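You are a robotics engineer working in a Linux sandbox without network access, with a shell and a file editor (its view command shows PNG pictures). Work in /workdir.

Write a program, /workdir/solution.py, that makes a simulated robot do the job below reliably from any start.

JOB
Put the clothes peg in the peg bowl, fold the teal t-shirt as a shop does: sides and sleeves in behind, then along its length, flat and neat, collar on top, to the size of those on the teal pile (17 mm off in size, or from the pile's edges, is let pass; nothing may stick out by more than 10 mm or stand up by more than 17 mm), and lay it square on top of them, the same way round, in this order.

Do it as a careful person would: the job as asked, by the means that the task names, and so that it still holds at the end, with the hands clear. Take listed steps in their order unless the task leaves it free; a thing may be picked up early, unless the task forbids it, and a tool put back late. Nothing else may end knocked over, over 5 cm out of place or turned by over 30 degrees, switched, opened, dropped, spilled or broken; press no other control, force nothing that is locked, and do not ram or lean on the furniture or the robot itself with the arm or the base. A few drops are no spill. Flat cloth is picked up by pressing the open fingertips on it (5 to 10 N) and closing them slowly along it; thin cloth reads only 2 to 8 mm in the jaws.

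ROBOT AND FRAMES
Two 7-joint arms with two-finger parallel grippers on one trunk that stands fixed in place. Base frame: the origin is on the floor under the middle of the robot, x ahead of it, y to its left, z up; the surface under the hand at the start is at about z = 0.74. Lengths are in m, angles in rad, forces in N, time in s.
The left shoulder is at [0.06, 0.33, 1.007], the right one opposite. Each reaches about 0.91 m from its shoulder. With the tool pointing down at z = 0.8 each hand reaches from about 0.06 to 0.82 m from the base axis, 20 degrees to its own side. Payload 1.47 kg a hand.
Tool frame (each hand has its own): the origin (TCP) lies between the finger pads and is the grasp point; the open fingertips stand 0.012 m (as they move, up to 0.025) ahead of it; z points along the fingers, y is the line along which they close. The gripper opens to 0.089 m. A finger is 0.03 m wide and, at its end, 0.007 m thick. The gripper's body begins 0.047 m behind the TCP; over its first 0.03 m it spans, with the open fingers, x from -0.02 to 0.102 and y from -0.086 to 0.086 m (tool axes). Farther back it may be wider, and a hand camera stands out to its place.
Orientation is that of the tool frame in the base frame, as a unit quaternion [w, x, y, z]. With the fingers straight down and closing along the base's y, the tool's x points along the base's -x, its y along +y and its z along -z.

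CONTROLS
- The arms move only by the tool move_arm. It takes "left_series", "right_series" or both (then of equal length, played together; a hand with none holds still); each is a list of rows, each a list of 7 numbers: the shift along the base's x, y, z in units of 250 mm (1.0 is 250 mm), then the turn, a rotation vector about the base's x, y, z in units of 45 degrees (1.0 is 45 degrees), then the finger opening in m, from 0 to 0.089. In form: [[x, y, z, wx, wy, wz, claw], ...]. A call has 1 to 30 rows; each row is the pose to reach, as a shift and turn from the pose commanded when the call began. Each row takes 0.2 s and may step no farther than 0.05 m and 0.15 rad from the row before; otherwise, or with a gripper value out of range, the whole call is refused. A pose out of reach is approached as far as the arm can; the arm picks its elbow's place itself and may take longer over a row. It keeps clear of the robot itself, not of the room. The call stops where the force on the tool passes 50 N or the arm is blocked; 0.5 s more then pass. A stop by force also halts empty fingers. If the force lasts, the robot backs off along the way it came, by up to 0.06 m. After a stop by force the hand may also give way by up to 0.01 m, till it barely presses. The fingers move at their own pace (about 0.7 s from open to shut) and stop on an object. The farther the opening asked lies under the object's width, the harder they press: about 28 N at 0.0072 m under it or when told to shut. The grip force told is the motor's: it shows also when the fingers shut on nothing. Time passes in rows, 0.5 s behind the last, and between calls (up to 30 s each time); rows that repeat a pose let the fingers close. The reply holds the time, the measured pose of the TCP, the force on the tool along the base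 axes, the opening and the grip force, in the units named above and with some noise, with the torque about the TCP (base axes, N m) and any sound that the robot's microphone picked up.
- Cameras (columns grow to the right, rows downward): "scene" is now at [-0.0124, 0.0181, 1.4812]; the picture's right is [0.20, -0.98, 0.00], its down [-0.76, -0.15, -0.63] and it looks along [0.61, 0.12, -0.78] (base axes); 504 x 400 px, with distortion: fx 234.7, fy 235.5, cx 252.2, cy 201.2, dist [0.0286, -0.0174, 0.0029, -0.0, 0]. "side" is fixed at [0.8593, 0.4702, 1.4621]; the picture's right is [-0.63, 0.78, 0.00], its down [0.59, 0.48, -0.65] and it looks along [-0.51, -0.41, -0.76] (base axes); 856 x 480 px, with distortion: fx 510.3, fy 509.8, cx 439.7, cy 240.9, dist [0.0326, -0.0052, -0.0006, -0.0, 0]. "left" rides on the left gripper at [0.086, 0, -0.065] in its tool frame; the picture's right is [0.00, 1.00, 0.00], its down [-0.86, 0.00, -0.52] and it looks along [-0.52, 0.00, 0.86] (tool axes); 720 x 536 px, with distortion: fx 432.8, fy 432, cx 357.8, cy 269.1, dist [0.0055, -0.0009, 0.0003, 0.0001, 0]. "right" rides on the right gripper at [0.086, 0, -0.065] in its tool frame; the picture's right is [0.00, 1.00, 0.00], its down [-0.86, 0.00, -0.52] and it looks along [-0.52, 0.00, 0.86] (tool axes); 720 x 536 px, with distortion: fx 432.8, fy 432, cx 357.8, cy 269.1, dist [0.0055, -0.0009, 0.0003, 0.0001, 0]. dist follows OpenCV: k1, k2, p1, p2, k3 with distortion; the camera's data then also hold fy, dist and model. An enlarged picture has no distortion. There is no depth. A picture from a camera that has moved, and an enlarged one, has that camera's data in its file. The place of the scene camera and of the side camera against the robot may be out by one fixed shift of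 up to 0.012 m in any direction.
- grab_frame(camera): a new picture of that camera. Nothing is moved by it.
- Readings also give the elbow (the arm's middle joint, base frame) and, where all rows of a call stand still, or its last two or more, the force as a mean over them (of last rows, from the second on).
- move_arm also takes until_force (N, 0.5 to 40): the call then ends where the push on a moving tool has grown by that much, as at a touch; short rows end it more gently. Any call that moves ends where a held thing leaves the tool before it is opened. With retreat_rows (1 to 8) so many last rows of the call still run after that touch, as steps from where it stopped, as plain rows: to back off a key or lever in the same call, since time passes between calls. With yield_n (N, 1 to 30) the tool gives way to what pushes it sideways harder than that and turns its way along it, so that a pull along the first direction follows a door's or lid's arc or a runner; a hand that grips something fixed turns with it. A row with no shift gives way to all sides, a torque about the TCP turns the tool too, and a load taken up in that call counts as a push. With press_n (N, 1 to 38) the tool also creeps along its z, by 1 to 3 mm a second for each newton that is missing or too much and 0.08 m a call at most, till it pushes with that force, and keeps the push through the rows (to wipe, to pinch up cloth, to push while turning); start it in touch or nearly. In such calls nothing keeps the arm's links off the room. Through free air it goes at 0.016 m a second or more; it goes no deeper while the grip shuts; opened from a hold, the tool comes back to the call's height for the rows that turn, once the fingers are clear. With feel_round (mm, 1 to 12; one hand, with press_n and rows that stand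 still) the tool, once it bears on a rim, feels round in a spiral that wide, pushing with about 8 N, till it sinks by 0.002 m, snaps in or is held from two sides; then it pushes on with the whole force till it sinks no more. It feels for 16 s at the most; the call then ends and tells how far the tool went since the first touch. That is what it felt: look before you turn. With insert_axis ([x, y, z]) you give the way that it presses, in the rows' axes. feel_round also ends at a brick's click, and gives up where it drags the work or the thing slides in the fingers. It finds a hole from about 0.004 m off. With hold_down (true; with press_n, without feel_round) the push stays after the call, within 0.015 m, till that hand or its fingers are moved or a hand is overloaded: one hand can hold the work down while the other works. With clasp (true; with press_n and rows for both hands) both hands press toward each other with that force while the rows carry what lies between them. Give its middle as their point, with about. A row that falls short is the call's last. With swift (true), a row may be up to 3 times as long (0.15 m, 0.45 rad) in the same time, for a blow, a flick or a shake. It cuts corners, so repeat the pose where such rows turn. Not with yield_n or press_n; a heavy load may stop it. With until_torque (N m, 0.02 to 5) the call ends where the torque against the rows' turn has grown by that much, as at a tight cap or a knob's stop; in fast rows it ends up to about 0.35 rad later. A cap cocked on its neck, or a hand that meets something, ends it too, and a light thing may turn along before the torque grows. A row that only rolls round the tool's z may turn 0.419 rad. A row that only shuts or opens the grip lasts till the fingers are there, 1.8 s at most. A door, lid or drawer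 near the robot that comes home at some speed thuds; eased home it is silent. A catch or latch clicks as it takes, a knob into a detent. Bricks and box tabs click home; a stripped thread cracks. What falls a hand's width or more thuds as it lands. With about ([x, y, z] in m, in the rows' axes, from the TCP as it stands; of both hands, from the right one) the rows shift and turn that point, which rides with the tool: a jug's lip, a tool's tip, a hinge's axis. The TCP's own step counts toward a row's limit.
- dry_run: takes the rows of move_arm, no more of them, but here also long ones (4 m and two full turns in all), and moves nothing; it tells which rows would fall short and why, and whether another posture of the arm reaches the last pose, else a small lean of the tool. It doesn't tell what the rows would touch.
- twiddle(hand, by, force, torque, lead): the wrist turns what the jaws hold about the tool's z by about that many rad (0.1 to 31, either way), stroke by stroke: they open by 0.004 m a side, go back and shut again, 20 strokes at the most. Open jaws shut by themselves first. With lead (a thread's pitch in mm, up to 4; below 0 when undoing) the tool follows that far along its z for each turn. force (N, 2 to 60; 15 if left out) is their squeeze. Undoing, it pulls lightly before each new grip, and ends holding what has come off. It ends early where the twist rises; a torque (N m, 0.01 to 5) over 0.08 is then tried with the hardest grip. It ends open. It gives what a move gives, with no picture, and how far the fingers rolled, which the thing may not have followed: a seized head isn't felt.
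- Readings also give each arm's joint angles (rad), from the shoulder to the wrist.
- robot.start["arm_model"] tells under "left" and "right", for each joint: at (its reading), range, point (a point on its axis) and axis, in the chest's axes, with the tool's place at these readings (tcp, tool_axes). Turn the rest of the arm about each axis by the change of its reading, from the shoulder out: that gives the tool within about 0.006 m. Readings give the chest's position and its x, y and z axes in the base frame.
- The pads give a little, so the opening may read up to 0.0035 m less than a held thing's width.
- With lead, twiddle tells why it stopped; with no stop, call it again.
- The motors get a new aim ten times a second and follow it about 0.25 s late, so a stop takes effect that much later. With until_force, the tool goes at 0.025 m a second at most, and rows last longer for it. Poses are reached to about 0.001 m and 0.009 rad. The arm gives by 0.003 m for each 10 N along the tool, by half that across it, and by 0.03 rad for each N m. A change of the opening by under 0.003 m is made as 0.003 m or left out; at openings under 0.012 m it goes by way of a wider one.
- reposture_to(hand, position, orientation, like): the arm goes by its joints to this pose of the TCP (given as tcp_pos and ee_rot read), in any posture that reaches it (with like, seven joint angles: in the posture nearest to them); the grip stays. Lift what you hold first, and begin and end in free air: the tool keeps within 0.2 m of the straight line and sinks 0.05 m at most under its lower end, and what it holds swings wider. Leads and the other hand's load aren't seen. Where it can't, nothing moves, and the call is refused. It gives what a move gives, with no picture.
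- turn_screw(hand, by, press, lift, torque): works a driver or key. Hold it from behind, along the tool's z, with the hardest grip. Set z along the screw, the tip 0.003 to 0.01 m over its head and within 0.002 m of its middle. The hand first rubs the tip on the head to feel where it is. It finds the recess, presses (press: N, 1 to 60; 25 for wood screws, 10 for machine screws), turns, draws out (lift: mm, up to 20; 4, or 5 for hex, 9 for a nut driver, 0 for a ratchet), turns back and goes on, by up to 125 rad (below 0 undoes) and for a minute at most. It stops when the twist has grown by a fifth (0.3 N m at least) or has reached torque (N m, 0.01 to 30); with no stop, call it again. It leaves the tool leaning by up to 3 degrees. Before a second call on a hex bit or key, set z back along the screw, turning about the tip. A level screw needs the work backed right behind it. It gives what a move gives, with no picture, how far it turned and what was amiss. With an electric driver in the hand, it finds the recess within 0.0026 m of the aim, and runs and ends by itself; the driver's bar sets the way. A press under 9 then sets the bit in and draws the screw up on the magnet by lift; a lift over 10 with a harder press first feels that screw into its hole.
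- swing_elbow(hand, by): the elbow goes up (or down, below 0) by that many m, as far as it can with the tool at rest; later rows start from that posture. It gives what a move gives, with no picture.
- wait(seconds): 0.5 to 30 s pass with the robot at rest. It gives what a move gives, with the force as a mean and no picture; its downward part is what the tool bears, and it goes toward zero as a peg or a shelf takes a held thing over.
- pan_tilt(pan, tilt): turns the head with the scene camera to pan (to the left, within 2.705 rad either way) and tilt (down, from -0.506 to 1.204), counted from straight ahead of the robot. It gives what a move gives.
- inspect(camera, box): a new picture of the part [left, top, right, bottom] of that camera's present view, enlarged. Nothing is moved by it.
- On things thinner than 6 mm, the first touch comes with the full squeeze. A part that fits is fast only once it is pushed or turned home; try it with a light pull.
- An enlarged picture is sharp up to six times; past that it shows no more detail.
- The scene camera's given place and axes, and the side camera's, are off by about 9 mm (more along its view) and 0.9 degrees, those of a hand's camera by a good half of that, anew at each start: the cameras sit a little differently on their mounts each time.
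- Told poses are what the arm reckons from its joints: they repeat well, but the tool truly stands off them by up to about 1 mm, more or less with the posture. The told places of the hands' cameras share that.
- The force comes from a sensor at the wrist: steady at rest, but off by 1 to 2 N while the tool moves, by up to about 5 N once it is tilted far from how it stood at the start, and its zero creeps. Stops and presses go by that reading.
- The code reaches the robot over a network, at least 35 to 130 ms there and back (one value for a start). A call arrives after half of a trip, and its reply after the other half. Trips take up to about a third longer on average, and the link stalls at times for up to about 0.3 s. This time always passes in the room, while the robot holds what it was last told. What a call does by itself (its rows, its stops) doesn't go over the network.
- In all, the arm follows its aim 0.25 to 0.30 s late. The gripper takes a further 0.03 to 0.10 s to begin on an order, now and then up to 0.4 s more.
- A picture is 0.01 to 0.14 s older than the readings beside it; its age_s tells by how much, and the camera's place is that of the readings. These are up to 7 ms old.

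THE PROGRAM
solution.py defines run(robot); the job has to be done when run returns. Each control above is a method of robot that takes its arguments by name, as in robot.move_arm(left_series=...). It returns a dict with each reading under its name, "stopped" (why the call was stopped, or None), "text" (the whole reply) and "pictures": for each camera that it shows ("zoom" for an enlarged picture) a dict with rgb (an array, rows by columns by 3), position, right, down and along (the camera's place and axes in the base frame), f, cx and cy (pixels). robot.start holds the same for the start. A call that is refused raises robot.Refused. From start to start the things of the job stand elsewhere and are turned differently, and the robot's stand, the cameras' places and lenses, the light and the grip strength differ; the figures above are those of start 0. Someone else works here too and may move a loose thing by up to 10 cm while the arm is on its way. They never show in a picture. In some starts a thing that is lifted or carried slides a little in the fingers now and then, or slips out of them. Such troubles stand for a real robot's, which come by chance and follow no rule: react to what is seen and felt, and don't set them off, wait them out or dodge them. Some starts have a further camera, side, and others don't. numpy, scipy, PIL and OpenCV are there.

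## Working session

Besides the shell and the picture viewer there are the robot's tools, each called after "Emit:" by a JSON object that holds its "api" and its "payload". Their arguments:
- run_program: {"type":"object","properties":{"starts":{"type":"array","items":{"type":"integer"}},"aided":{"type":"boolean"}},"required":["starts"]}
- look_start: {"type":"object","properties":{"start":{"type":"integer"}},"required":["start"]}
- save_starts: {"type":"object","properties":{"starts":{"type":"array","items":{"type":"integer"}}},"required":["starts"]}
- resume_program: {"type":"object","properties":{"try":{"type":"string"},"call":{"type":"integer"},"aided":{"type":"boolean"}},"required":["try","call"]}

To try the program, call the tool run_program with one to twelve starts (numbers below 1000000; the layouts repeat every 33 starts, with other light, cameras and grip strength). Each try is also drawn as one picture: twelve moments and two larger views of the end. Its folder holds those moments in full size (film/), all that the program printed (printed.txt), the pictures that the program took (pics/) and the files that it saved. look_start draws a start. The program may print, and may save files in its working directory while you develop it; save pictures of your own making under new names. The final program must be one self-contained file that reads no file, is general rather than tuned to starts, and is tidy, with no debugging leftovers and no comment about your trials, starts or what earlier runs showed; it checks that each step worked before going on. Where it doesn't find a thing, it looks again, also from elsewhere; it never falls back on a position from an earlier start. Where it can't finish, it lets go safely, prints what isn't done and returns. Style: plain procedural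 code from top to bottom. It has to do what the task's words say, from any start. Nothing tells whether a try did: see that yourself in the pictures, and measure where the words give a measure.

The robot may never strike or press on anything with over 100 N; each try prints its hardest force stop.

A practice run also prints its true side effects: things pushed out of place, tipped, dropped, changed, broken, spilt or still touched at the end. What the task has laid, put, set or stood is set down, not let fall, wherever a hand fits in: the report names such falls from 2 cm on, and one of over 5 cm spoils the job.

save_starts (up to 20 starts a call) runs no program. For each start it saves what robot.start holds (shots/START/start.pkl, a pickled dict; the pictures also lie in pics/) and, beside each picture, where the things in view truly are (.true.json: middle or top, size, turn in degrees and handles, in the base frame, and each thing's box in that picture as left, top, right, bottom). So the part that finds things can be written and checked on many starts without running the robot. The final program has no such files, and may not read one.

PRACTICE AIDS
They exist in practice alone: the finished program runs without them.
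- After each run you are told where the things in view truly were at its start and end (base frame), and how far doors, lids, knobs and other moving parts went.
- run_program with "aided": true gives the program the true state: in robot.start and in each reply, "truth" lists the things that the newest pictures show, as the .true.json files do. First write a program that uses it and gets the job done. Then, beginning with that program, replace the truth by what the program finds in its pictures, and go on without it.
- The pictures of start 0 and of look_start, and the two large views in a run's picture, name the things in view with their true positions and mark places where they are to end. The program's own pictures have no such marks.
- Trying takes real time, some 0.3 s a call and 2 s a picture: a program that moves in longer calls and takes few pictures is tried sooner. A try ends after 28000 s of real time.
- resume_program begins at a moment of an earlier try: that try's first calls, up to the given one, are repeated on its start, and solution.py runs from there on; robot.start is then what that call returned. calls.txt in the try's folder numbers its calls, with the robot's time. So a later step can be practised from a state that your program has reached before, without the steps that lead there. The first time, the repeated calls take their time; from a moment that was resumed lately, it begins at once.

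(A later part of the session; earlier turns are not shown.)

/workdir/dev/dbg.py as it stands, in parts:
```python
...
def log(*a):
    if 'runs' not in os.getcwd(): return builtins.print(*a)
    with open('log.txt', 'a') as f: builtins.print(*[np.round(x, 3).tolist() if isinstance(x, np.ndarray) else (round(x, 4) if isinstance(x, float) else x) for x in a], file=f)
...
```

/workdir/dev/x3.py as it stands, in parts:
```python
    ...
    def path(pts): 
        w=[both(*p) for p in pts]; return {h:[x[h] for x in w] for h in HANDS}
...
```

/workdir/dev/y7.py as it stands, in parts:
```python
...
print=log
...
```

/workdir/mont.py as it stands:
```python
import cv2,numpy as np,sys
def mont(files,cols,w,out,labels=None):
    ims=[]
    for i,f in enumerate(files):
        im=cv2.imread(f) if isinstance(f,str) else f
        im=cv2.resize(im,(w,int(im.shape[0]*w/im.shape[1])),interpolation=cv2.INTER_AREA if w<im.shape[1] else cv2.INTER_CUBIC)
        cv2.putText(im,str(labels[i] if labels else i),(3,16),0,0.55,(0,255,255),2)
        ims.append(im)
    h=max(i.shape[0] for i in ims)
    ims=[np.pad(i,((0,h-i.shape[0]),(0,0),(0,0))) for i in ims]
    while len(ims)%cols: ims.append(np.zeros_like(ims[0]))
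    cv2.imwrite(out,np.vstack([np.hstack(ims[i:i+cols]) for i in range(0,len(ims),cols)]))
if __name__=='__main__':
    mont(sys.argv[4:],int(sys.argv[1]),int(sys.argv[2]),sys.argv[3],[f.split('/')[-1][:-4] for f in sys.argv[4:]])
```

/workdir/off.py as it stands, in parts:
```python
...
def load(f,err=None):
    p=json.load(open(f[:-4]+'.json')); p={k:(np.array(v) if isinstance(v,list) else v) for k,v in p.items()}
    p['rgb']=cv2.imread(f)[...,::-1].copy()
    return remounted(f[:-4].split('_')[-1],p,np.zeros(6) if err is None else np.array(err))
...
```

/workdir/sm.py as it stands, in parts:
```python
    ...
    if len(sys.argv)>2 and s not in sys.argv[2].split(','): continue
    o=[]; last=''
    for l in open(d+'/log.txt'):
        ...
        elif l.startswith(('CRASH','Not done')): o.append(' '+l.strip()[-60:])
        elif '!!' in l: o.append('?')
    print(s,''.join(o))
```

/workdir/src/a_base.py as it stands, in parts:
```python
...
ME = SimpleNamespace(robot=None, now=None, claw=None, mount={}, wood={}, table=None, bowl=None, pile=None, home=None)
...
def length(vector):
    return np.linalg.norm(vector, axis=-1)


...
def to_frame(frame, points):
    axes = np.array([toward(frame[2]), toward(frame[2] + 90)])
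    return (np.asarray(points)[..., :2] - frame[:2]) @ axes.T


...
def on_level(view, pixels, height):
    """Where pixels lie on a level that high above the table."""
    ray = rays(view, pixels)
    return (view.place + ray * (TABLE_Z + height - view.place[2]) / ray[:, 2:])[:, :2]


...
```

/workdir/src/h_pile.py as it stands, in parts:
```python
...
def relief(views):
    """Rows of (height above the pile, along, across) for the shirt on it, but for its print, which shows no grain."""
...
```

Emit:
{"api": "run_program", "payload": {"starts": [170,171,172,176,179,181,182,184,186,189,191,197], "aided": true}}

```text
start 170: the program ran to its end; ended at 1648 s after 909 calls; force stops 0; side effects: none; picture: runs/060_start170/film.png
truly, at the start (base frame, m): clothes peg middle [0.521, 0.153, 0.746], turned 12.0 degrees; peg bowl middle [0.429, -0.04, 0.763], turned -130.0 degrees; teal t-shirt middle [0.593, 0.381, 0.766], its own corners (two of the hem, then the upper outer ends) [[0.608, 0.37, 0.741], [0.59, 0.434, 0.741], [0.578, 0.474, 0.745], [0.639, 0.293, 0.741]], the middle of its top edge [0.621, 0.492, 0.741], 24% lying open; folded teal t-shirt middle [0.738, -0.067, 0.771], turned -96.0 degrees; folded teal t-shirt middle [0.748, -0.07, 0.75], turned -99.0 degrees
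truly, at the end (base frame, m): clothes peg middle [0.431, -0.042, 0.752], turned -45.0 degrees; peg bowl middle [0.429, -0.04, 0.763], turned -130.0 degrees; teal t-shirt middle [0.725, -0.07, 0.794], its own corners (two of the hem, then the upper outer ends) [[0.819, -0.045, 0.783], [0.795, -0.114, 0.783], [0.745, -0.043, 0.796], [0.787, -0.083, 0.79]], the middle of its top edge [0.84, -0.103, 0.783], 27% lying open

start 171: the program ran to its end; ended at 1323 s after 705 calls; force stops 0; side effects: none; picture: runs/060_start171/film.png
truly, at the start (base frame, m): clothes peg middle [0.509, -0.151, 0.746], turned -84.0 degrees; peg bowl middle [0.49, -0.287, 0.763], turned 14.0 degrees; teal t-shirt middle [0.699, 0.12, 0.766], its own corners (two of the hem, then the upper outer ends) [[0.717, 0.112, 0.741], [0.685, 0.171, 0.741], [0.665, 0.208, 0.745], [0.762, 0.044, 0.741]], the middle of its top edge [0.704, 0.235, 0.741], 24% lying open; folded teal t-shirt middle [0.724, -0.237, 0.771], turned -84.0 degrees; folded teal t-shirt middle [0.736, -0.229, 0.75], turned -87.0 degrees
truly, at the end (base frame, m): clothes peg middle [0.481, -0.288, 0.752], turned -174.0 degrees; peg bowl middle [0.49, -0.287, 0.763], turned 14.0 degrees; teal t-shirt middle [0.703, -0.24, 0.795], its own corners (two of the hem, then the upper outer ends) [[0.794, -0.177, 0.784], [0.792, -0.276, 0.783], [0.767, -0.237, 0.795], [0.698, -0.212, 0.793]], the middle of its top edge [0.824, -0.231, 0.783], 27% lying open

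start 172: the program ran to its end; ended at 1432 s after 780 calls; force stops 0; side effects: none; picture: runs/060_start172/film.png
truly, at the start (base frame, m): clothes peg middle [0.388, 0.111, 0.746], turned 165.0 degrees; peg bowl middle [0.377, -0.06, 0.763], turned -128.0 degrees; teal t-shirt middle [0.618, 0.4, 0.766], its own corners (two of the hem, then the upper outer ends) [[0.636, 0.395, 0.741], [0.599, 0.45, 0.741], [0.575, 0.485, 0.745], [0.688, 0.33, 0.741]], the middle of its top edge [0.612, 0.515, 0.741], 24% lying open; folded teal t-shirt middle [0.705, 0.047, 0.771], turned -116.0 degrees; folded teal t-shirt middle [0.713, 0.051, 0.75], turned -118.0 degrees
truly, at the end (base frame, m): clothes peg middle [0.371, -0.054, 0.752], turned 129.0 degrees; peg bowl middle [0.377, -0.06, 0.763], turned -128.0 degrees; teal t-shirt middle [0.69, 0.042, 0.794], its own corners (two of the hem, then the upper outer ends) [[0.795, 0.008, 0.785], [0.765, -0.022, 0.783], [0.722, 0.061, 0.796], [0.684, 0.009, 0.79]], the middle of its top edge [0.791, -0.011, 0.784], 26% lying open; tool pack middle [0.46, -0.775, 0.752], turned -2.0 degrees; wrapped clay block middle [0.395, -0.91, 0.759], turned -86.0 degrees

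start 176: the program ran to its end; ended at 823 s after 446 calls; force stops 0; side effects: none; picture: runs/060_start176/film.png
truly, at the start (base frame, m): clothes peg middle [0.269, 0.038, 0.746], turned 121.0 degrees; peg bowl middle [0.28, -0.186, 0.763], turned 32.0 degrees; teal t-shirt middle [0.513, 0.265, 0.766], its own corners (two of the hem, then the upper outer ends) [[0.53, 0.256, 0.741], [0.504, 0.318, 0.741], [0.487, 0.357, 0.745], [0.569, 0.184, 0.741]], the middle of its top edge [0.528, 0.379, 0.741], 24% lying open; folded teal t-shirt middle [0.626, -0.078, 0.771], turned -108.0 degrees; folded teal t-shirt middle [0.635, -0.076, 0.75], turned -111.0 degrees
truly, at the end (base frame, m): clothes peg middle [0.281, -0.188, 0.752], turned 113.0 degrees; peg bowl middle [0.28, -0.186, 0.763], turned 32.0 degrees; teal t-shirt middle [0.613, -0.078, 0.794], its own corners (two of the hem, then the upper outer ends) [[0.745, -0.028, 0.798], [0.675, -0.166, 0.788], [0.636, -0.119, 0.793], [0.65, -0.047, 0.787]], the middle of its top edge [0.717, -0.141, 0.783], 29% lying open

start 179: the program ran to its end; ended at 1362 s after 732 calls; force stops 0; side effects: none; picture: runs/060_start179/film.png
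truly, at the start (base frame, m): clothes peg middle [0.286, 0.172, 0.746], turned -144.0 degrees; peg bowl middle [0.286, -0.113, 0.763], turned -126.0 degrees; teal t-shirt middle [0.473, 0.4, 0.766], its own corners (two of the hem, then the upper outer ends) [[0.491, 0.398, 0.741], [0.445, 0.446, 0.741], [0.416, 0.476, 0.745], [0.554, 0.344, 0.741]], the middle of its top edge [0.446, 0.512, 0.741], 24% lying open; folded teal t-shirt middle [0.534, -0.013, 0.771], turned -118.0 degrees; folded teal t-shirt middle [0.543, -0.009, 0.75], turned -121.0 degrees
truly, at the end (base frame, m): clothes peg middle [0.283, -0.115, 0.752], turned -136.0 degrees; peg bowl middle [0.286, -0.113, 0.763], turned -126.0 degrees; teal t-shirt middle [0.523, 0.321, 0.745], its own corners (two of the hem, then the upper outer ends) [[0.282, 0.19, 0.748], [0.337, 0.477, 0.755], [0.624, 0.506, 0.743], [0.631, 0.104, 0.754]], the middle of its top edge [0.724, 0.303, 0.743], 92% lying open; tool pack middle [0.36, -0.825, 0.752], turned -2.0 degrees; slip pot middle [0.395, -0.905, 0.76], turned -90.0 degrees

start 181: the program ran to its end; ended at 1331 s after 700 calls; force stops 0; side effects: none; picture: runs/060_start181/film.png
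truly, at the start (base frame, m): clothes peg middle [0.594, 0.16, 0.746], turned 130.0 degrees; peg bowl middle [0.456, 0.038, 0.763], turned -96.0 degrees; teal t-shirt middle [0.628, 0.398, 0.766], its own corners (two of the hem, then the upper outer ends) [[0.646, 0.393, 0.741], [0.609, 0.448, 0.741], [0.585, 0.483, 0.745], [0.698, 0.328, 0.741]], the middle of its top edge [0.622, 0.513, 0.741], 24% lying open; folded teal t-shirt middle [0.79, 0.01, 0.771], turned -75.0 degrees
truly, at the end (base frame, m): clothes peg middle [0.454, 0.039, 0.752], turned 143.0 degrees; peg bowl middle [0.456, 0.038, 0.763], turned -96.0 degrees; teal t-shirt middle [0.647, 0.24, 0.745], its own corners (two of the hem, then the upper outer ends) [[0.378, 0.252, 0.753], [0.557, 0.493, 0.753], [0.882, 0.355, 0.748], [0.637, 0.006, 0.758]], the middle of its top edge [0.8, 0.117, 0.755], 93% lying open; tool pack middle [0.51, -0.775, 0.752], turned -2.0 degrees

start 182: the program ran to its end; ended at 1320 s after 698 calls; force stops 0; side effects: none; picture: runs/060_start182/film.png
truly, at the start (base frame, m): clothes peg middle [0.338, 0.175, 0.746], turned -139.0 degrees; peg bowl middle [0.344, -0.081, 0.763], turned -94.0 degrees; teal t-shirt middle [0.571, 0.261, 0.766], its own corners (two of the hem, then the upper outer ends) [[0.587, 0.251, 0.741], [0.565, 0.314, 0.741], [0.551, 0.354, 0.745], [0.62, 0.175, 0.741]], the middle of its top edge [0.594, 0.373, 0.741], 23% lying open; folded teal t-shirt middle [0.625, -0.022, 0.771], turned -103.0 degrees; folded teal t-shirt middle [0.634, -0.023, 0.75], turned -106.0 degrees
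truly, at the end (base frame, m): clothes peg middle [0.342, -0.083, 0.752], turned -139.0 degrees; peg bowl middle [0.344, -0.081, 0.763], turned -94.0 degrees; teal t-shirt middle [0.553, 0.362, 0.745], its own corners (two of the hem, then the upper outer ends) [[0.282, 0.345, 0.753], [0.473, 0.574, 0.756], [0.736, 0.465, 0.761], [0.538, 0.17, 0.741]], the middle of its top edge [0.727, 0.259, 0.745], 93% lying open; tool pack middle [0.41, -0.875, 0.752], turned -2.0 degrees

start 184: the program ran to its end; ended at 1650 s after 888 calls; force stops 0; side effects: none; picture: runs/060_start184/film.png
truly, at the start (base frame, m): clothes peg middle [0.344, 0.404, 0.746], turned -161.0 degrees; peg bowl middle [0.329, 0.042, 0.763], turned -45.0 degrees; teal t-shirt middle [0.59, 0.333, 0.766], its own corners (two of the hem, then the upper outer ends) [[0.605, 0.321, 0.741], [0.593, 0.387, 0.741], [0.584, 0.428, 0.745], [0.627, 0.242, 0.741]], the middle of its top edge [0.629, 0.441, 0.741], 24% lying open; folded teal t-shirt middle [0.598, -0.017, 0.771], turned -67.0 degrees; folded teal t-shirt middle [0.606, -0.01, 0.75], turned -69.0 degrees
truly, at the end (base frame, m): clothes peg middle [0.323, 0.045, 0.752], turned 133.0 degrees; peg bowl middle [0.329, 0.042, 0.763], turned -45.0 degrees; teal t-shirt middle [0.586, -0.027, 0.792], its own corners (two of the hem, then the upper outer ends) [[0.613, 0.114, 0.745], [0.723, -0.021, 0.793], [0.585, 0.026, 0.786], [0.601, -0.049, 0.795]], the middle of its top edge [0.699, 0.001, 0.79], 29% lying open; tool pack middle [0.41, -0.775, 0.752], turned -2.0 degrees; slip pot middle [0.445, -0.855, 0.76], turned -90.0 degrees

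start 186: the program ran to its end; ended at 1337 s after 736 calls; force stops 0; side effects: none; picture: runs/060_start186/film.png
truly, at the start (base frame, m): clothes peg middle [0.386, 0.272, 0.746], turned 99.0 degrees; peg bowl middle [0.339, -0.041, 0.763], turned -90.0 degrees; teal t-shirt middle [0.593, 0.382, 0.766], its own corners (two of the hem, then the upper outer ends) [[0.612, 0.381, 0.741], [0.562, 0.426, 0.741], [0.53, 0.453, 0.745], [0.678, 0.332, 0.741]], the middle of its top edge [0.557, 0.491, 0.741], 24% lying open; folded teal t-shirt middle [0.636, 0.018, 0.771], turned -80.0 degrees; folded teal t-shirt middle [0.647, 0.03, 0.75], turned -82.0 degrees
truly, at the end (base frame, m): clothes peg middle [0.337, -0.038, 0.752], turned 127.0 degrees; peg bowl middle [0.339, -0.041, 0.763], turned -90.0 degrees; teal t-shirt middle [0.618, 0.015, 0.794], its own corners (two of the hem, then the upper outer ends) [[0.706, 0.05, 0.783], [0.722, 0.012, 0.785], [0.64, 0.048, 0.796], [0.615, 0.013, 0.795]], the middle of its top edge [0.737, 0.031, 0.783], 27% lying open; tool pack middle [0.41, -0.775, 0.752], turned -2.0 degrees; wrapped clay block middle [0.345, -0.91, 0.759], turned -86.0 degrees; slip pot middle [0.445, -0.855, 0.76], turned -90.0 degrees

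start 189: the program ran to its end; ended at 1497 s after 863 calls; force stops 0; side effects: none; picture: runs/060_start189/film.png
truly, at the start (base frame, m): clothes peg middle [0.383, 0.081, 0.746], turned 53.0 degrees; peg bowl middle [0.407, -0.129, 0.763], turned -93.0 degrees; teal t-shirt middle [0.622, 0.206, 0.766], its own corners (two of the hem, then the upper outer ends) [[0.637, 0.195, 0.741], [0.619, 0.259, 0.741], [0.606, 0.3, 0.745], [0.668, 0.118, 0.741]], the middle of its top edge [0.65, 0.317, 0.741], 24% lying open; folded teal t-shirt middle [0.667, -0.142, 0.771], turned -86.0 degrees; folded teal t-shirt middle [0.68, -0.135, 0.75], turned -89.0 degrees
truly, at the end (base frame, m): clothes peg middle [0.405, -0.133, 0.752], turned 29.0 degrees; peg bowl middle [0.407, -0.129, 0.763], turned -93.0 degrees; teal t-shirt middle [0.645, -0.143, 0.794], its own corners (two of the hem, then the upper outer ends) [[0.732, -0.097, 0.783], [0.752, -0.186, 0.783], [0.67, -0.16, 0.788], [0.675, -0.116, 0.799]], the middle of its top edge [0.764, -0.132, 0.783], 27% lying open

start 191: the program ran to its end; ended at 1200 s after 672 calls; force stops 0; side effects: none; picture: runs/060_start191/film.png
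truly, at the start (base frame, m): clothes peg middle [0.348, 0.078, 0.746], turned 95.0 degrees; peg bowl middle [0.351, -0.08, 0.763], turned 98.0 degrees; teal t-shirt middle [0.588, 0.238, 0.766], its own corners (two of the hem, then the upper outer ends) [[0.603, 0.226, 0.741], [0.588, 0.291, 0.741], [0.578, 0.332, 0.745], [0.628, 0.147, 0.741]], the middle of its top edge [0.623, 0.347, 0.741], 24% lying open; folded teal t-shirt middle [0.622, -0.114, 0.771], turned -114.0 degrees; folded teal t-shirt middle [0.631, -0.109, 0.75], turned -117.0 degrees
truly, at the end (base frame, m): clothes peg middle [0.348, -0.078, 0.752], turned 125.0 degrees; peg bowl middle [0.351, -0.08, 0.763], turned 98.0 degrees; teal t-shirt middle [0.608, -0.105, 0.794], its own corners (two of the hem, then the upper outer ends) [[0.719, -0.119, 0.788], [0.679, -0.182, 0.787], [0.606, -0.089, 0.787], [0.643, -0.133, 0.802]], the middle of its top edge [0.708, -0.165, 0.783], 28% lying open

start 197: the program ran to its end; ended at 687 s after 398 calls; force stops 0; side effects: none; picture: runs/060_start197/film.png
truly, at the start (base frame, m): clothes peg middle [0.296, 0.089, 0.746], turned -149.0 degrees; peg bowl middle [0.3, -0.074, 0.763], turned -7.0 degrees; teal t-shirt middle [0.522, 0.265, 0.766], its own corners (two of the hem, then the upper outer ends) [[0.539, 0.257, 0.741], [0.51, 0.317, 0.741], [0.49, 0.355, 0.745], [0.582, 0.187, 0.741]], the middle of its top edge [0.53, 0.38, 0.741], 24% lying open; folded teal t-shirt middle [0.609, -0.064, 0.771], turned -59.0 degrees; folded teal t-shirt middle [0.615, -0.059, 0.75], turned -62.0 degrees
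truly, at the end (base frame, m): clothes peg middle [0.296, -0.078, 0.752], turned -133.0 degrees; peg bowl middle [0.3, -0.074, 0.763], turned -7.0 degrees; teal t-shirt middle [0.597, -0.075, 0.794], its own corners (two of the hem, then the upper outer ends) [[0.665, 0.005, 0.786], [0.683, -0.054, 0.785], [0.649, -0.097, 0.791], [0.585, -0.036, 0.79]], the middle of its top edge [0.704, -0.013, 0.783], 26% lying open
```

```bash
cd /workdir
sed -i "s/elif '!!' in l/elif l.startswith('SLANTED'): o.append('\/')\n        elif l.startswith(('slide','pat ','tuck_in')) and onp: o.append({'s':'S','p':'p','t':'t'}[l[0]])\n        elif l.startswith('lay_on_pile'): onp=True\n        elif l.startswith('take_off'): onp=False\n        elif '!!' in l/; s/o=\[\]; last=''/o=[]; last=''; onp=False/" sm.py; python3 sm.py 060
cat > td.py <<'E'
"""td.py run [starts]: tidy steps: overhang l/r/n/f, collar, top (true)"""
import sys,glob,re
for d in sorted(glob.glob(f'runs/{sys.argv[1]}_start*'),key=lambda d:int(d.split('start')[1])):
    s=d.split('start')[1]; o=s; onp=False
    if len(sys.argv)>2 and s not in sys.argv[2].split(','): continue
    for l in open(d+'/log.txt'):
        if '] over' in l:
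            r=[eval(x) for x in re.findall(r'\[[-\d., ]+,[-\d., ]+\]',l)]; v=[float(x)*1000 for x in re.findall(r'[-\d.]+',l.split('collar')[1])]
            o+=' '+'/'.join(str(round(max(x)*1000)) for x in r)+f' c{v[0]:.0f} h{v[1]:.0f}'
        elif l.startswith('END ov'): o+=f"({float(re.search(r'top ([.0-9]+)',l)[1])*1000-782:.0f})"
        elif l.startswith('lay_on_pile'): onp=True
        elif l.startswith(('slide','pat ','tuck_in')) and onp: o+=' '+{'s':'S','p':'P','t':'T'}[l[0]]
        elif l.startswith('RESULT'): o+=' ='+l.split()[2]+'\n   '; onp=False
    print(o.rstrip())
E
python3 td.py 060
```

```text
170 -seH(0,32) FLAT@733 [409x176/88] [211x178/86]pStpt =True@2380 -seHseeH(UP 1,71)seH(2,33) FLAT@4394 [407x178/90] [197x181/88]ptptp =True@5706 
171 -seeH(2,28) FLAT@1122 [439x178/89] [227x189/84]SpSt =True@2621 -s/eH(5,23) FLAT@3331 [425x184/87] [214x194/83]pttptt =True@5019 
172 P-seH(0,18) FLAT@836 [431x175/93] [220x179/83]ptp =True@2312 ?-seeH(107,62)seH(1,23) FLAT@3720 [431x173/88] [212x173/91]pS =True@4975 P
176 -se?!hemseeH(1,43)H(0,32) FLAT@1779 [432x171/90] [209x176/89]Sptt =True@3287 
179 -seH(4,54)H(0,36) FLAT@927 [434x176/90] [222x183/84]SpS =True@2458 -s/eseeH(UP 2,57)se?!hemseeH(1,62)H(0,34) FLAT@5252 Not done: time
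181 P-seH(8,43)H(0,41) FLAT@1111 [413x171/86] [191x164/91]SSSpt =True@2707 -seHseeH(UP 1,64)seeH(0,33) FLAT@5000 Not done: timeP
182 -seeH(UP 265,99)seeeH(192,73)s/eH(UP 141,52)seees/eseeH(0,41)H(0,31) FLAT@4989 Not done: time
184 -seeH(0,34) FLAT@954 [435x173/93] [212x181/88]Sptp =True@2525 -seH(162,36)s/eseeH(0,25) FLAT@4147 [416x182/90] [205x192/85]pttpttpttptt =False@5643 
186 -seH(10,43)H(1,46)H(1,54) FLAT@1228 [417x174/90] [202x179/87]pt =True@2589 -see??eH(19,74)H(0,36) FLAT@3985 [434x183/90] [227x189/84]ptSt =True@5374 
189 -seeH(0,21) FLAT@1001 [434x176/89] [222x177/85]SSpttpttpp =False@3190 -s/eH(0,30) FLAT@3847 [436x175/87] [218x186/81]pttpttpppt =False@5659 
191 -seeH(4,45)H(0,22) FLAT@1221 [437x162/93] [218x163/92]ptp =True@2767 -s/eH(0,23) FLAT@3584 [430x185/88] [217x183/88]Sp =True@4849 
197 -seeH(0,72)H(0,23) FLAT@1263 [431x168/92] [216x168/91]Sptp =True@2906 
170 -1/-2/9/6 c4 h44(44) P -1/2/16/6 c2 h33(34) S -1/2/13/6 c7 h34(34) T -1/2/4/6 c7 h39(41) P -1/2/12/6 c6 h34(34) T -1/2/6/6 c6 h36(38) =True
    0/9/0/6 c7 h47(46) P 0/10/1/10 c8 h35(37) T 0/3/1/10 c8 h40(40) P 0/12/1/9 c7 h34(36) T 0/2/1/9 c7 h39(39) P 0/9/1/9 c7 h33(36) =True
171 1/11/1/6 c-10 h38(38) S 5/10/-1/6 c-5 h36(37) P 5/11/6/6 c-13 h26(34) S 7/10/2/6 c-4 h28(30) T 7/3/1/6 c-4 h32(33) =True
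    14/7/2/5 c6 h45(46) P 14/14/6/6 c1 h37(39) T T 6/5/7/6 c1 h41(42) P 11/13/7/6 c-1 h32(35) T T 7/4/7/6 c-0 h37(37) =True
172 1/0/5/4 c-2 h45(44) P 1/0/8/4 c-3 h34(34) T 2/1/4/4 c-3 h35(34) P 1/1/4/4 c-3 h34(34) =True
    -2/8/3/4 c-1 h42(44) P -1/9/8/4 c-3 h35(37) S 0/8/6/4 c2 h32(34) =True
176 15/8/1/7 c10 h40(40) S 15/9/3/5 c7 h33(34) P 20/10/7/6 c6 h30(33) T T 6/8/7/6 c6 h32(35) =True
179 7/1/2/4 c-6 h39(39) S 5/2/3/3 c-5 h35(36) P 8/2/8/3 c-7 h32(33) S 7/5/6/3 c-4 h33(34) =True
181 -1/14/0/4 c4 h42(41) S -1/15/1/0 c-3 h61(41) S 1/12/2/0 c-4 h42(41) S 2/13/2/0 c-4 h42(40) P 2/16/7/0 c-2 h31(34) T 8/-2/8/-1 c-6 h32(35) =True
182
184 -1/5/-1/11 c18 h38(39) S -1/2/6/4 c6 h38(38) P -1/5/13/5 c3 h31(32) T -1/5/7/5 c3 h35(35) P -1/6/9/5 c4 h30(31) =True
    21/8/1/4 c3 h35(36) P 20/8/6/4 c1 h29(30) T T 18/5/6/4 c1 h34(36) P 18/9/6/5 c1 h30(30) T T 17/7/6/5 c0 h33(34) P 17/9/6/6 c0 h30(32) T T 21/5/6/6 c1 h35(38) P 21/9/7/5 c0 h30(31) T T 19/7/7/6 c0 h36(37) =False
186 2/3/5/5 c-0 h40(39) P 3/4/10/5 c-1 h32(31) T 3/4/2/6 c-1 h32(31) =True
    0/11/1/5 c2 h43(43) P 4/13/8/5 c1 h31(32) T 10/4/9/5 c-1 h32(32) S 10/6/8/5 c3 h32(32) T 5/6/8/5 c3 h35(35) =True
189 -1/22/0/7 c12 h64(38) S 4/17/5/5 c4 h64(40) S 10/12/6/6 c4 h64(40) P 7/12/11/7 c3 h64(34) T T 8/5/4/7 c3 h64(39) P 10/10/4/9 c5 h64(34) T T 2/6/5/8 c4 h64(40) P 6/7/5/9 c6 h64(35) P 7/9/5/9 c6 h64(33) =False
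    1/10/2/9 c10 h64(44) P 1/9/12/7 c7 h64(37) T T 2/9/7/7 c7 h64(46) P 3/9/8/7 c6 h63(43) T T 3/6/5/7 c6 h64(43) P 3/6/7/6 c5 h64(42) P 5/6/8/6 c4 h63(39) P 5/6/9/7 c4 h64(38) T 5/7/5/6 c4 h63(44) =False
191 1/0/2/5 c8 h42(41) P 1/2/11/5 c8 h34(37) T 1/2/4/5 c8 h37(39) P 1/2/8/5 c7 h33(33) =True
    6/1/2/5 c12 h38(38) S 5/3/5/4 c8 h34(36) P 6/5/7/5 c6 h29(29) =True
197 0/2/-2/9 c12 h36(36) S 0/0/2/6 c2 h35(35) P 0/2/9/5 c4 h33(36) T 0/3/3/5 c4 h36(37) P 0/2/4/6 c4 h31(30) =True
```

```bash
cd /workdir; python3 fin.py 060 250 6 abc
```

```text
(no output)
```

View /workdir/v/a.png

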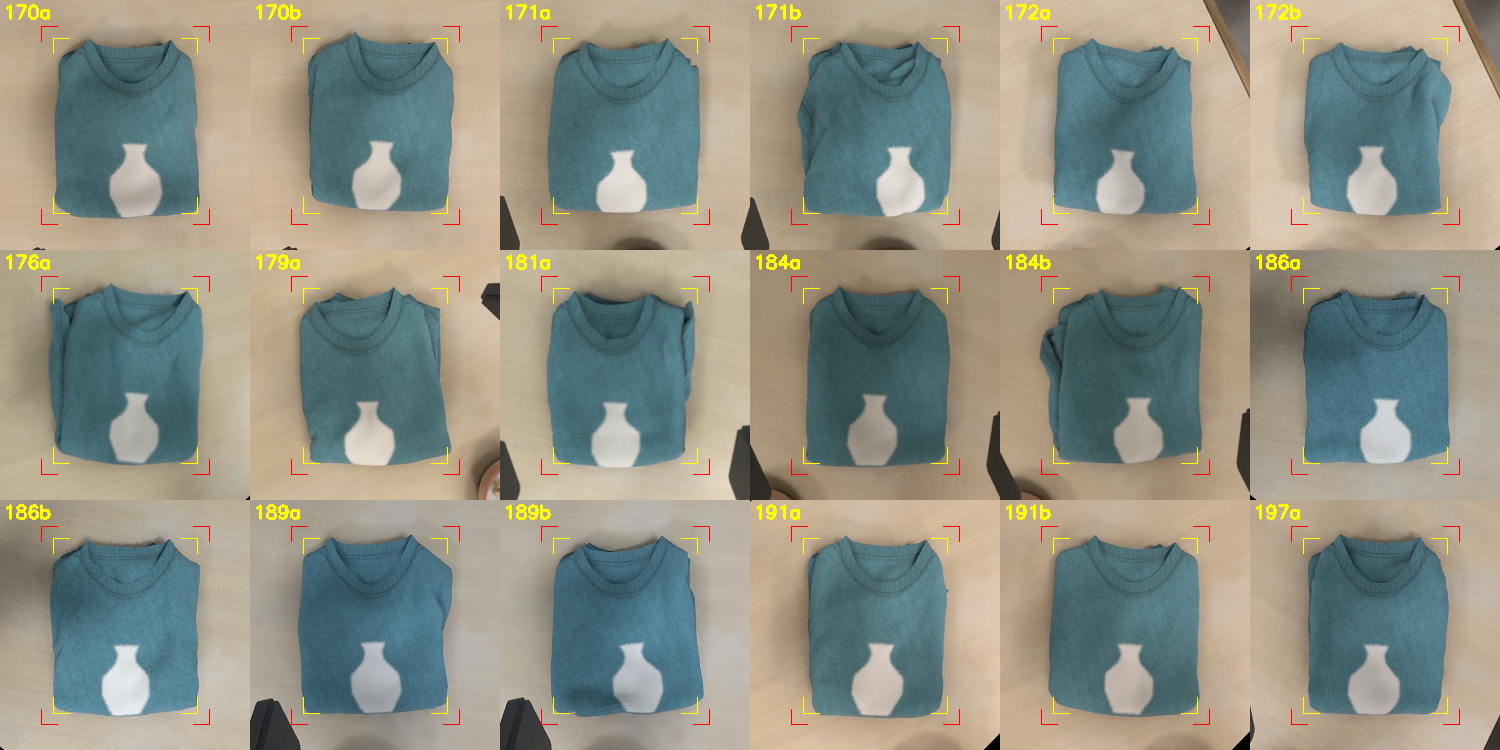

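```bash
cd /workdir; grep -h '!!' runs/060_start*/log.txt | cut -c1-210; grep -h level runs/060_start189/log.txt | tr '\n' ' '; for s in 170 171 172 176 179 181 184 186 191 197; do grep -h level runs/060_start$s/log.txt | head -3| awk '{printf "%d ",$2*1000}'; grep -h "PILE start" runs/060_start$s/log.txt | sed 's/.*\] \[\(0\.2[0-9]*, 0\.1[0-9]*\)\].*/\1/'; done; cat > t27.py <<'E'
from off import *
import re
D=[]
for d in sorted(glob.glob('runs/060_start*')):
    L=pickle.load(open(d+'/lay.pkl','rb')); tops=[float(re.search(r'top ([.0-9]+)',l)[1])*1000-782 for l in open(d+'/log.txt') if l.startswith('END ov')]
    if not tops: continue
    P=pickle.load(open(d+'/enda.pkl','rb'))['pile']
    pics=sorted([f for f in glob.glob(d+'/pics/*.png') if f[:-4].endswith(('left','right'))],key=lambda f:int(os.path.basename(f).split('_')[0]))
    vs=[load(f,L['mount'].get(f[:-4].split('_')[-1])) for f in pics]; loc=[to_frame(P.frame,on_level(v,[v.lens[:2,2]],0)[0]) for v in vs]; k=0
    for i in range(len(vs)-3):
        if length(loc[i]-[0,0.07])<0.02 and length(loc[i+1]-[0,-0.07])<0.02 and length(loc[i+2]-[-0.09,0])<0.02 and length(loc[i+3]-[0.09,0])<0.03:
            if k<len(tops) and (k<3 or d.endswith('189') and k in(8,12)): D.append(dict(name=d[-3:]+'_%d'%k,files=pics[i:i+4],mount=L['mount'],pile=P,top=tops[k],wood=L['wood']))
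            k+=1
pickle.dump(D,open('tops2.pkl','wb')); print(len(D))
e=[x for x in D if x['name']=='189_8'][0]; vs=[load(f,e['mount'][f[:-4].split('_')[-1]]) for f in e['files']]
ME.pile=e['pile']; ME.wood=e['wood']; S=relief(vs); im=np.zeros((215,190),np.uint8); im[np.int32(np.round((0.099-S[:,1])*1000)),np.int32(np.round((0.094-S[:,2])*1000))]=S[:,0]/0.065*255
cv2.imwrite('v/a.png',np.hstack([cv2.resize(cv2.applyColorMap(im,cv2.COLORMAP_TURBO),(355,402))]+[cv2.resize(v.rgb[...,::-1],(540,402)) for v in vs[:2]]))
E
python3 t27.py
```

```text
[2434s sim 673.9] !! move_arm stopped in row 5 (right hand): the held thing left the tool; l [0.22, 0.6, 1.01] F[-0.5, 0.0, -0.1] w0.0348 | r [0.413, 0.363, 1.256] F[0.6, 0.0, -0.4] w0.0 ['stopped in row 5 (rig
[667s sim 212.1] !! move_arm stopped in row 13 (right hand): the held thing left the tool l [0.669, 0.43, 0.941] F[0.2, 0.1, -0.3] w0.0027 | r [0.49, 0.183, 0.941] F[-0.2, -0.2, -0.2] w0.0 ['stopped in row 13 (
[4307s sim 1111.1] !! move_arm stopped in row 7 (right hand): the held thing left the tool; l [0.662, 0.445, 1.079] F[0.4, -0.2, -1.2] w0.0027 | r [0.62, 0.142, 1.08] F[-0.1, -0.6, -0.8] w0.0 ['stopped in row 7
[3373s sim 830.9] !! move_arm None l [0.552, 0.448, 0.743] F[1.2, 0.2, 4.4] w0.0029 | r [0.254, -0.058, 0.909] F[-0.5, 0.2, -0.2] w0.0296 ["right hand out of reach, approached as far as the arm can: row 17 (row
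[3378s sim 831.8] !! move_arm None l [0.552, 0.448, 0.743] F[1.2, 0.3, 4.4] w0.0029 | r [0.254, -0.058, 0.91] F[-0.4, 0.2, -0.2] w0.0397 ["right hand out of reach, approached as far as the arm can: row 1 (row 1
level -0.004 level -0.002 level -0.004 level 0.0 level -0.003 level -0.004 level -0.003 level -0.002 level -0.003 level -0.003 level -0.003 level -0.003 level -0.004 level -0.002 level -0.003 level -0.002 level -0.002 level -0.002 level -0.003 level -0.003 -2 -1 -1 0.218, 0.181
4 -2 -1 0.218, 0.182
4 10 -2 0.217, 0.18
-3 -7 -3 0.218, 0.179
-8 -7 -1 0.219, 0.18
-7 0 0 0.218, 0.18
5 5 -4 0.216, 0.18
-3 -2 -2 0.218, 0.18
10 0 -1 0.219, 0.18
7 -9 0 0.218, 0.181
35
```

View /workdir/v/a.png

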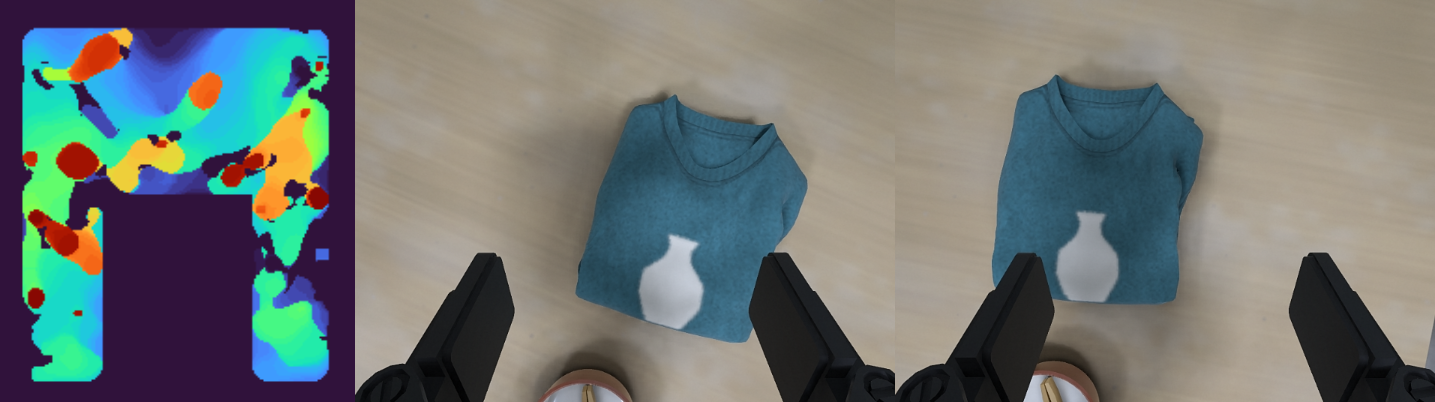

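```bash
cd /workdir; ls; ls src dev; wc -l src/*; cat dev/b.sh
```

```text
__pycache__
dev
fin.py
fits.pkl
flat2.pkl
flats.pkl
flats.py
hm.py
last.sh
laymap.py
lays.pkl
lays.py
lg.sh
mont.py
off.py
pics
runs
sees.py
seq.py
shots
show.py
sm.py
solution.py
src
src_055
src_058
src_059
start0
states.pkl
t1.py
t10.py
t11.py
t12.py
t13.py
t14.py
t15.py
t16.py
t17.py
t18.py
t19.py
t2.py
t20.py
t21.py
t22.py
t23.py
t24.py
t25.py
t26.py
t27.py
t3.py
t4.py
t5.py
t6.py
t7.py
t8.py
t9.py
td.py
top.py
tops.pkl
tops2.pkl
tv.py
v
dev:
b.sh
dbg.py
e1.py
e2.py
e3.py
e4.py
e5.py
e6.py
lay.py
lib0.py
mk.sh
x1.py
x2.py
x3.py
x4.py
x5.py
x6.py
x7.py
x8.py
y1.py
y2.py
y3.py
y4.py
y5.py
y6.py
y7.py
z1.py

src:
a_base.py
b_see.py
c_calib.py
d_cloth.py
e_peg.py
f_unfold.py
g_fold.py
h_pile.py
i_job.py
  308 src/a_base.py
  154 src/b_see.py
   64 src/c_calib.py
  303 src/d_cloth.py
  201 src/e_peg.py
  186 src/f_unfold.py
  155 src/g_fold.py
  199 src/h_pile.py
  102 src/i_job.py
 1672 total
#!/bin/bash
# b.sh exp.py : src/*.py + dbg + experiment -> solution.py
cd /workdir; cat src/*.py dev/dbg.py "$@" > solution.py; python3 -m py_compile solution.py
```

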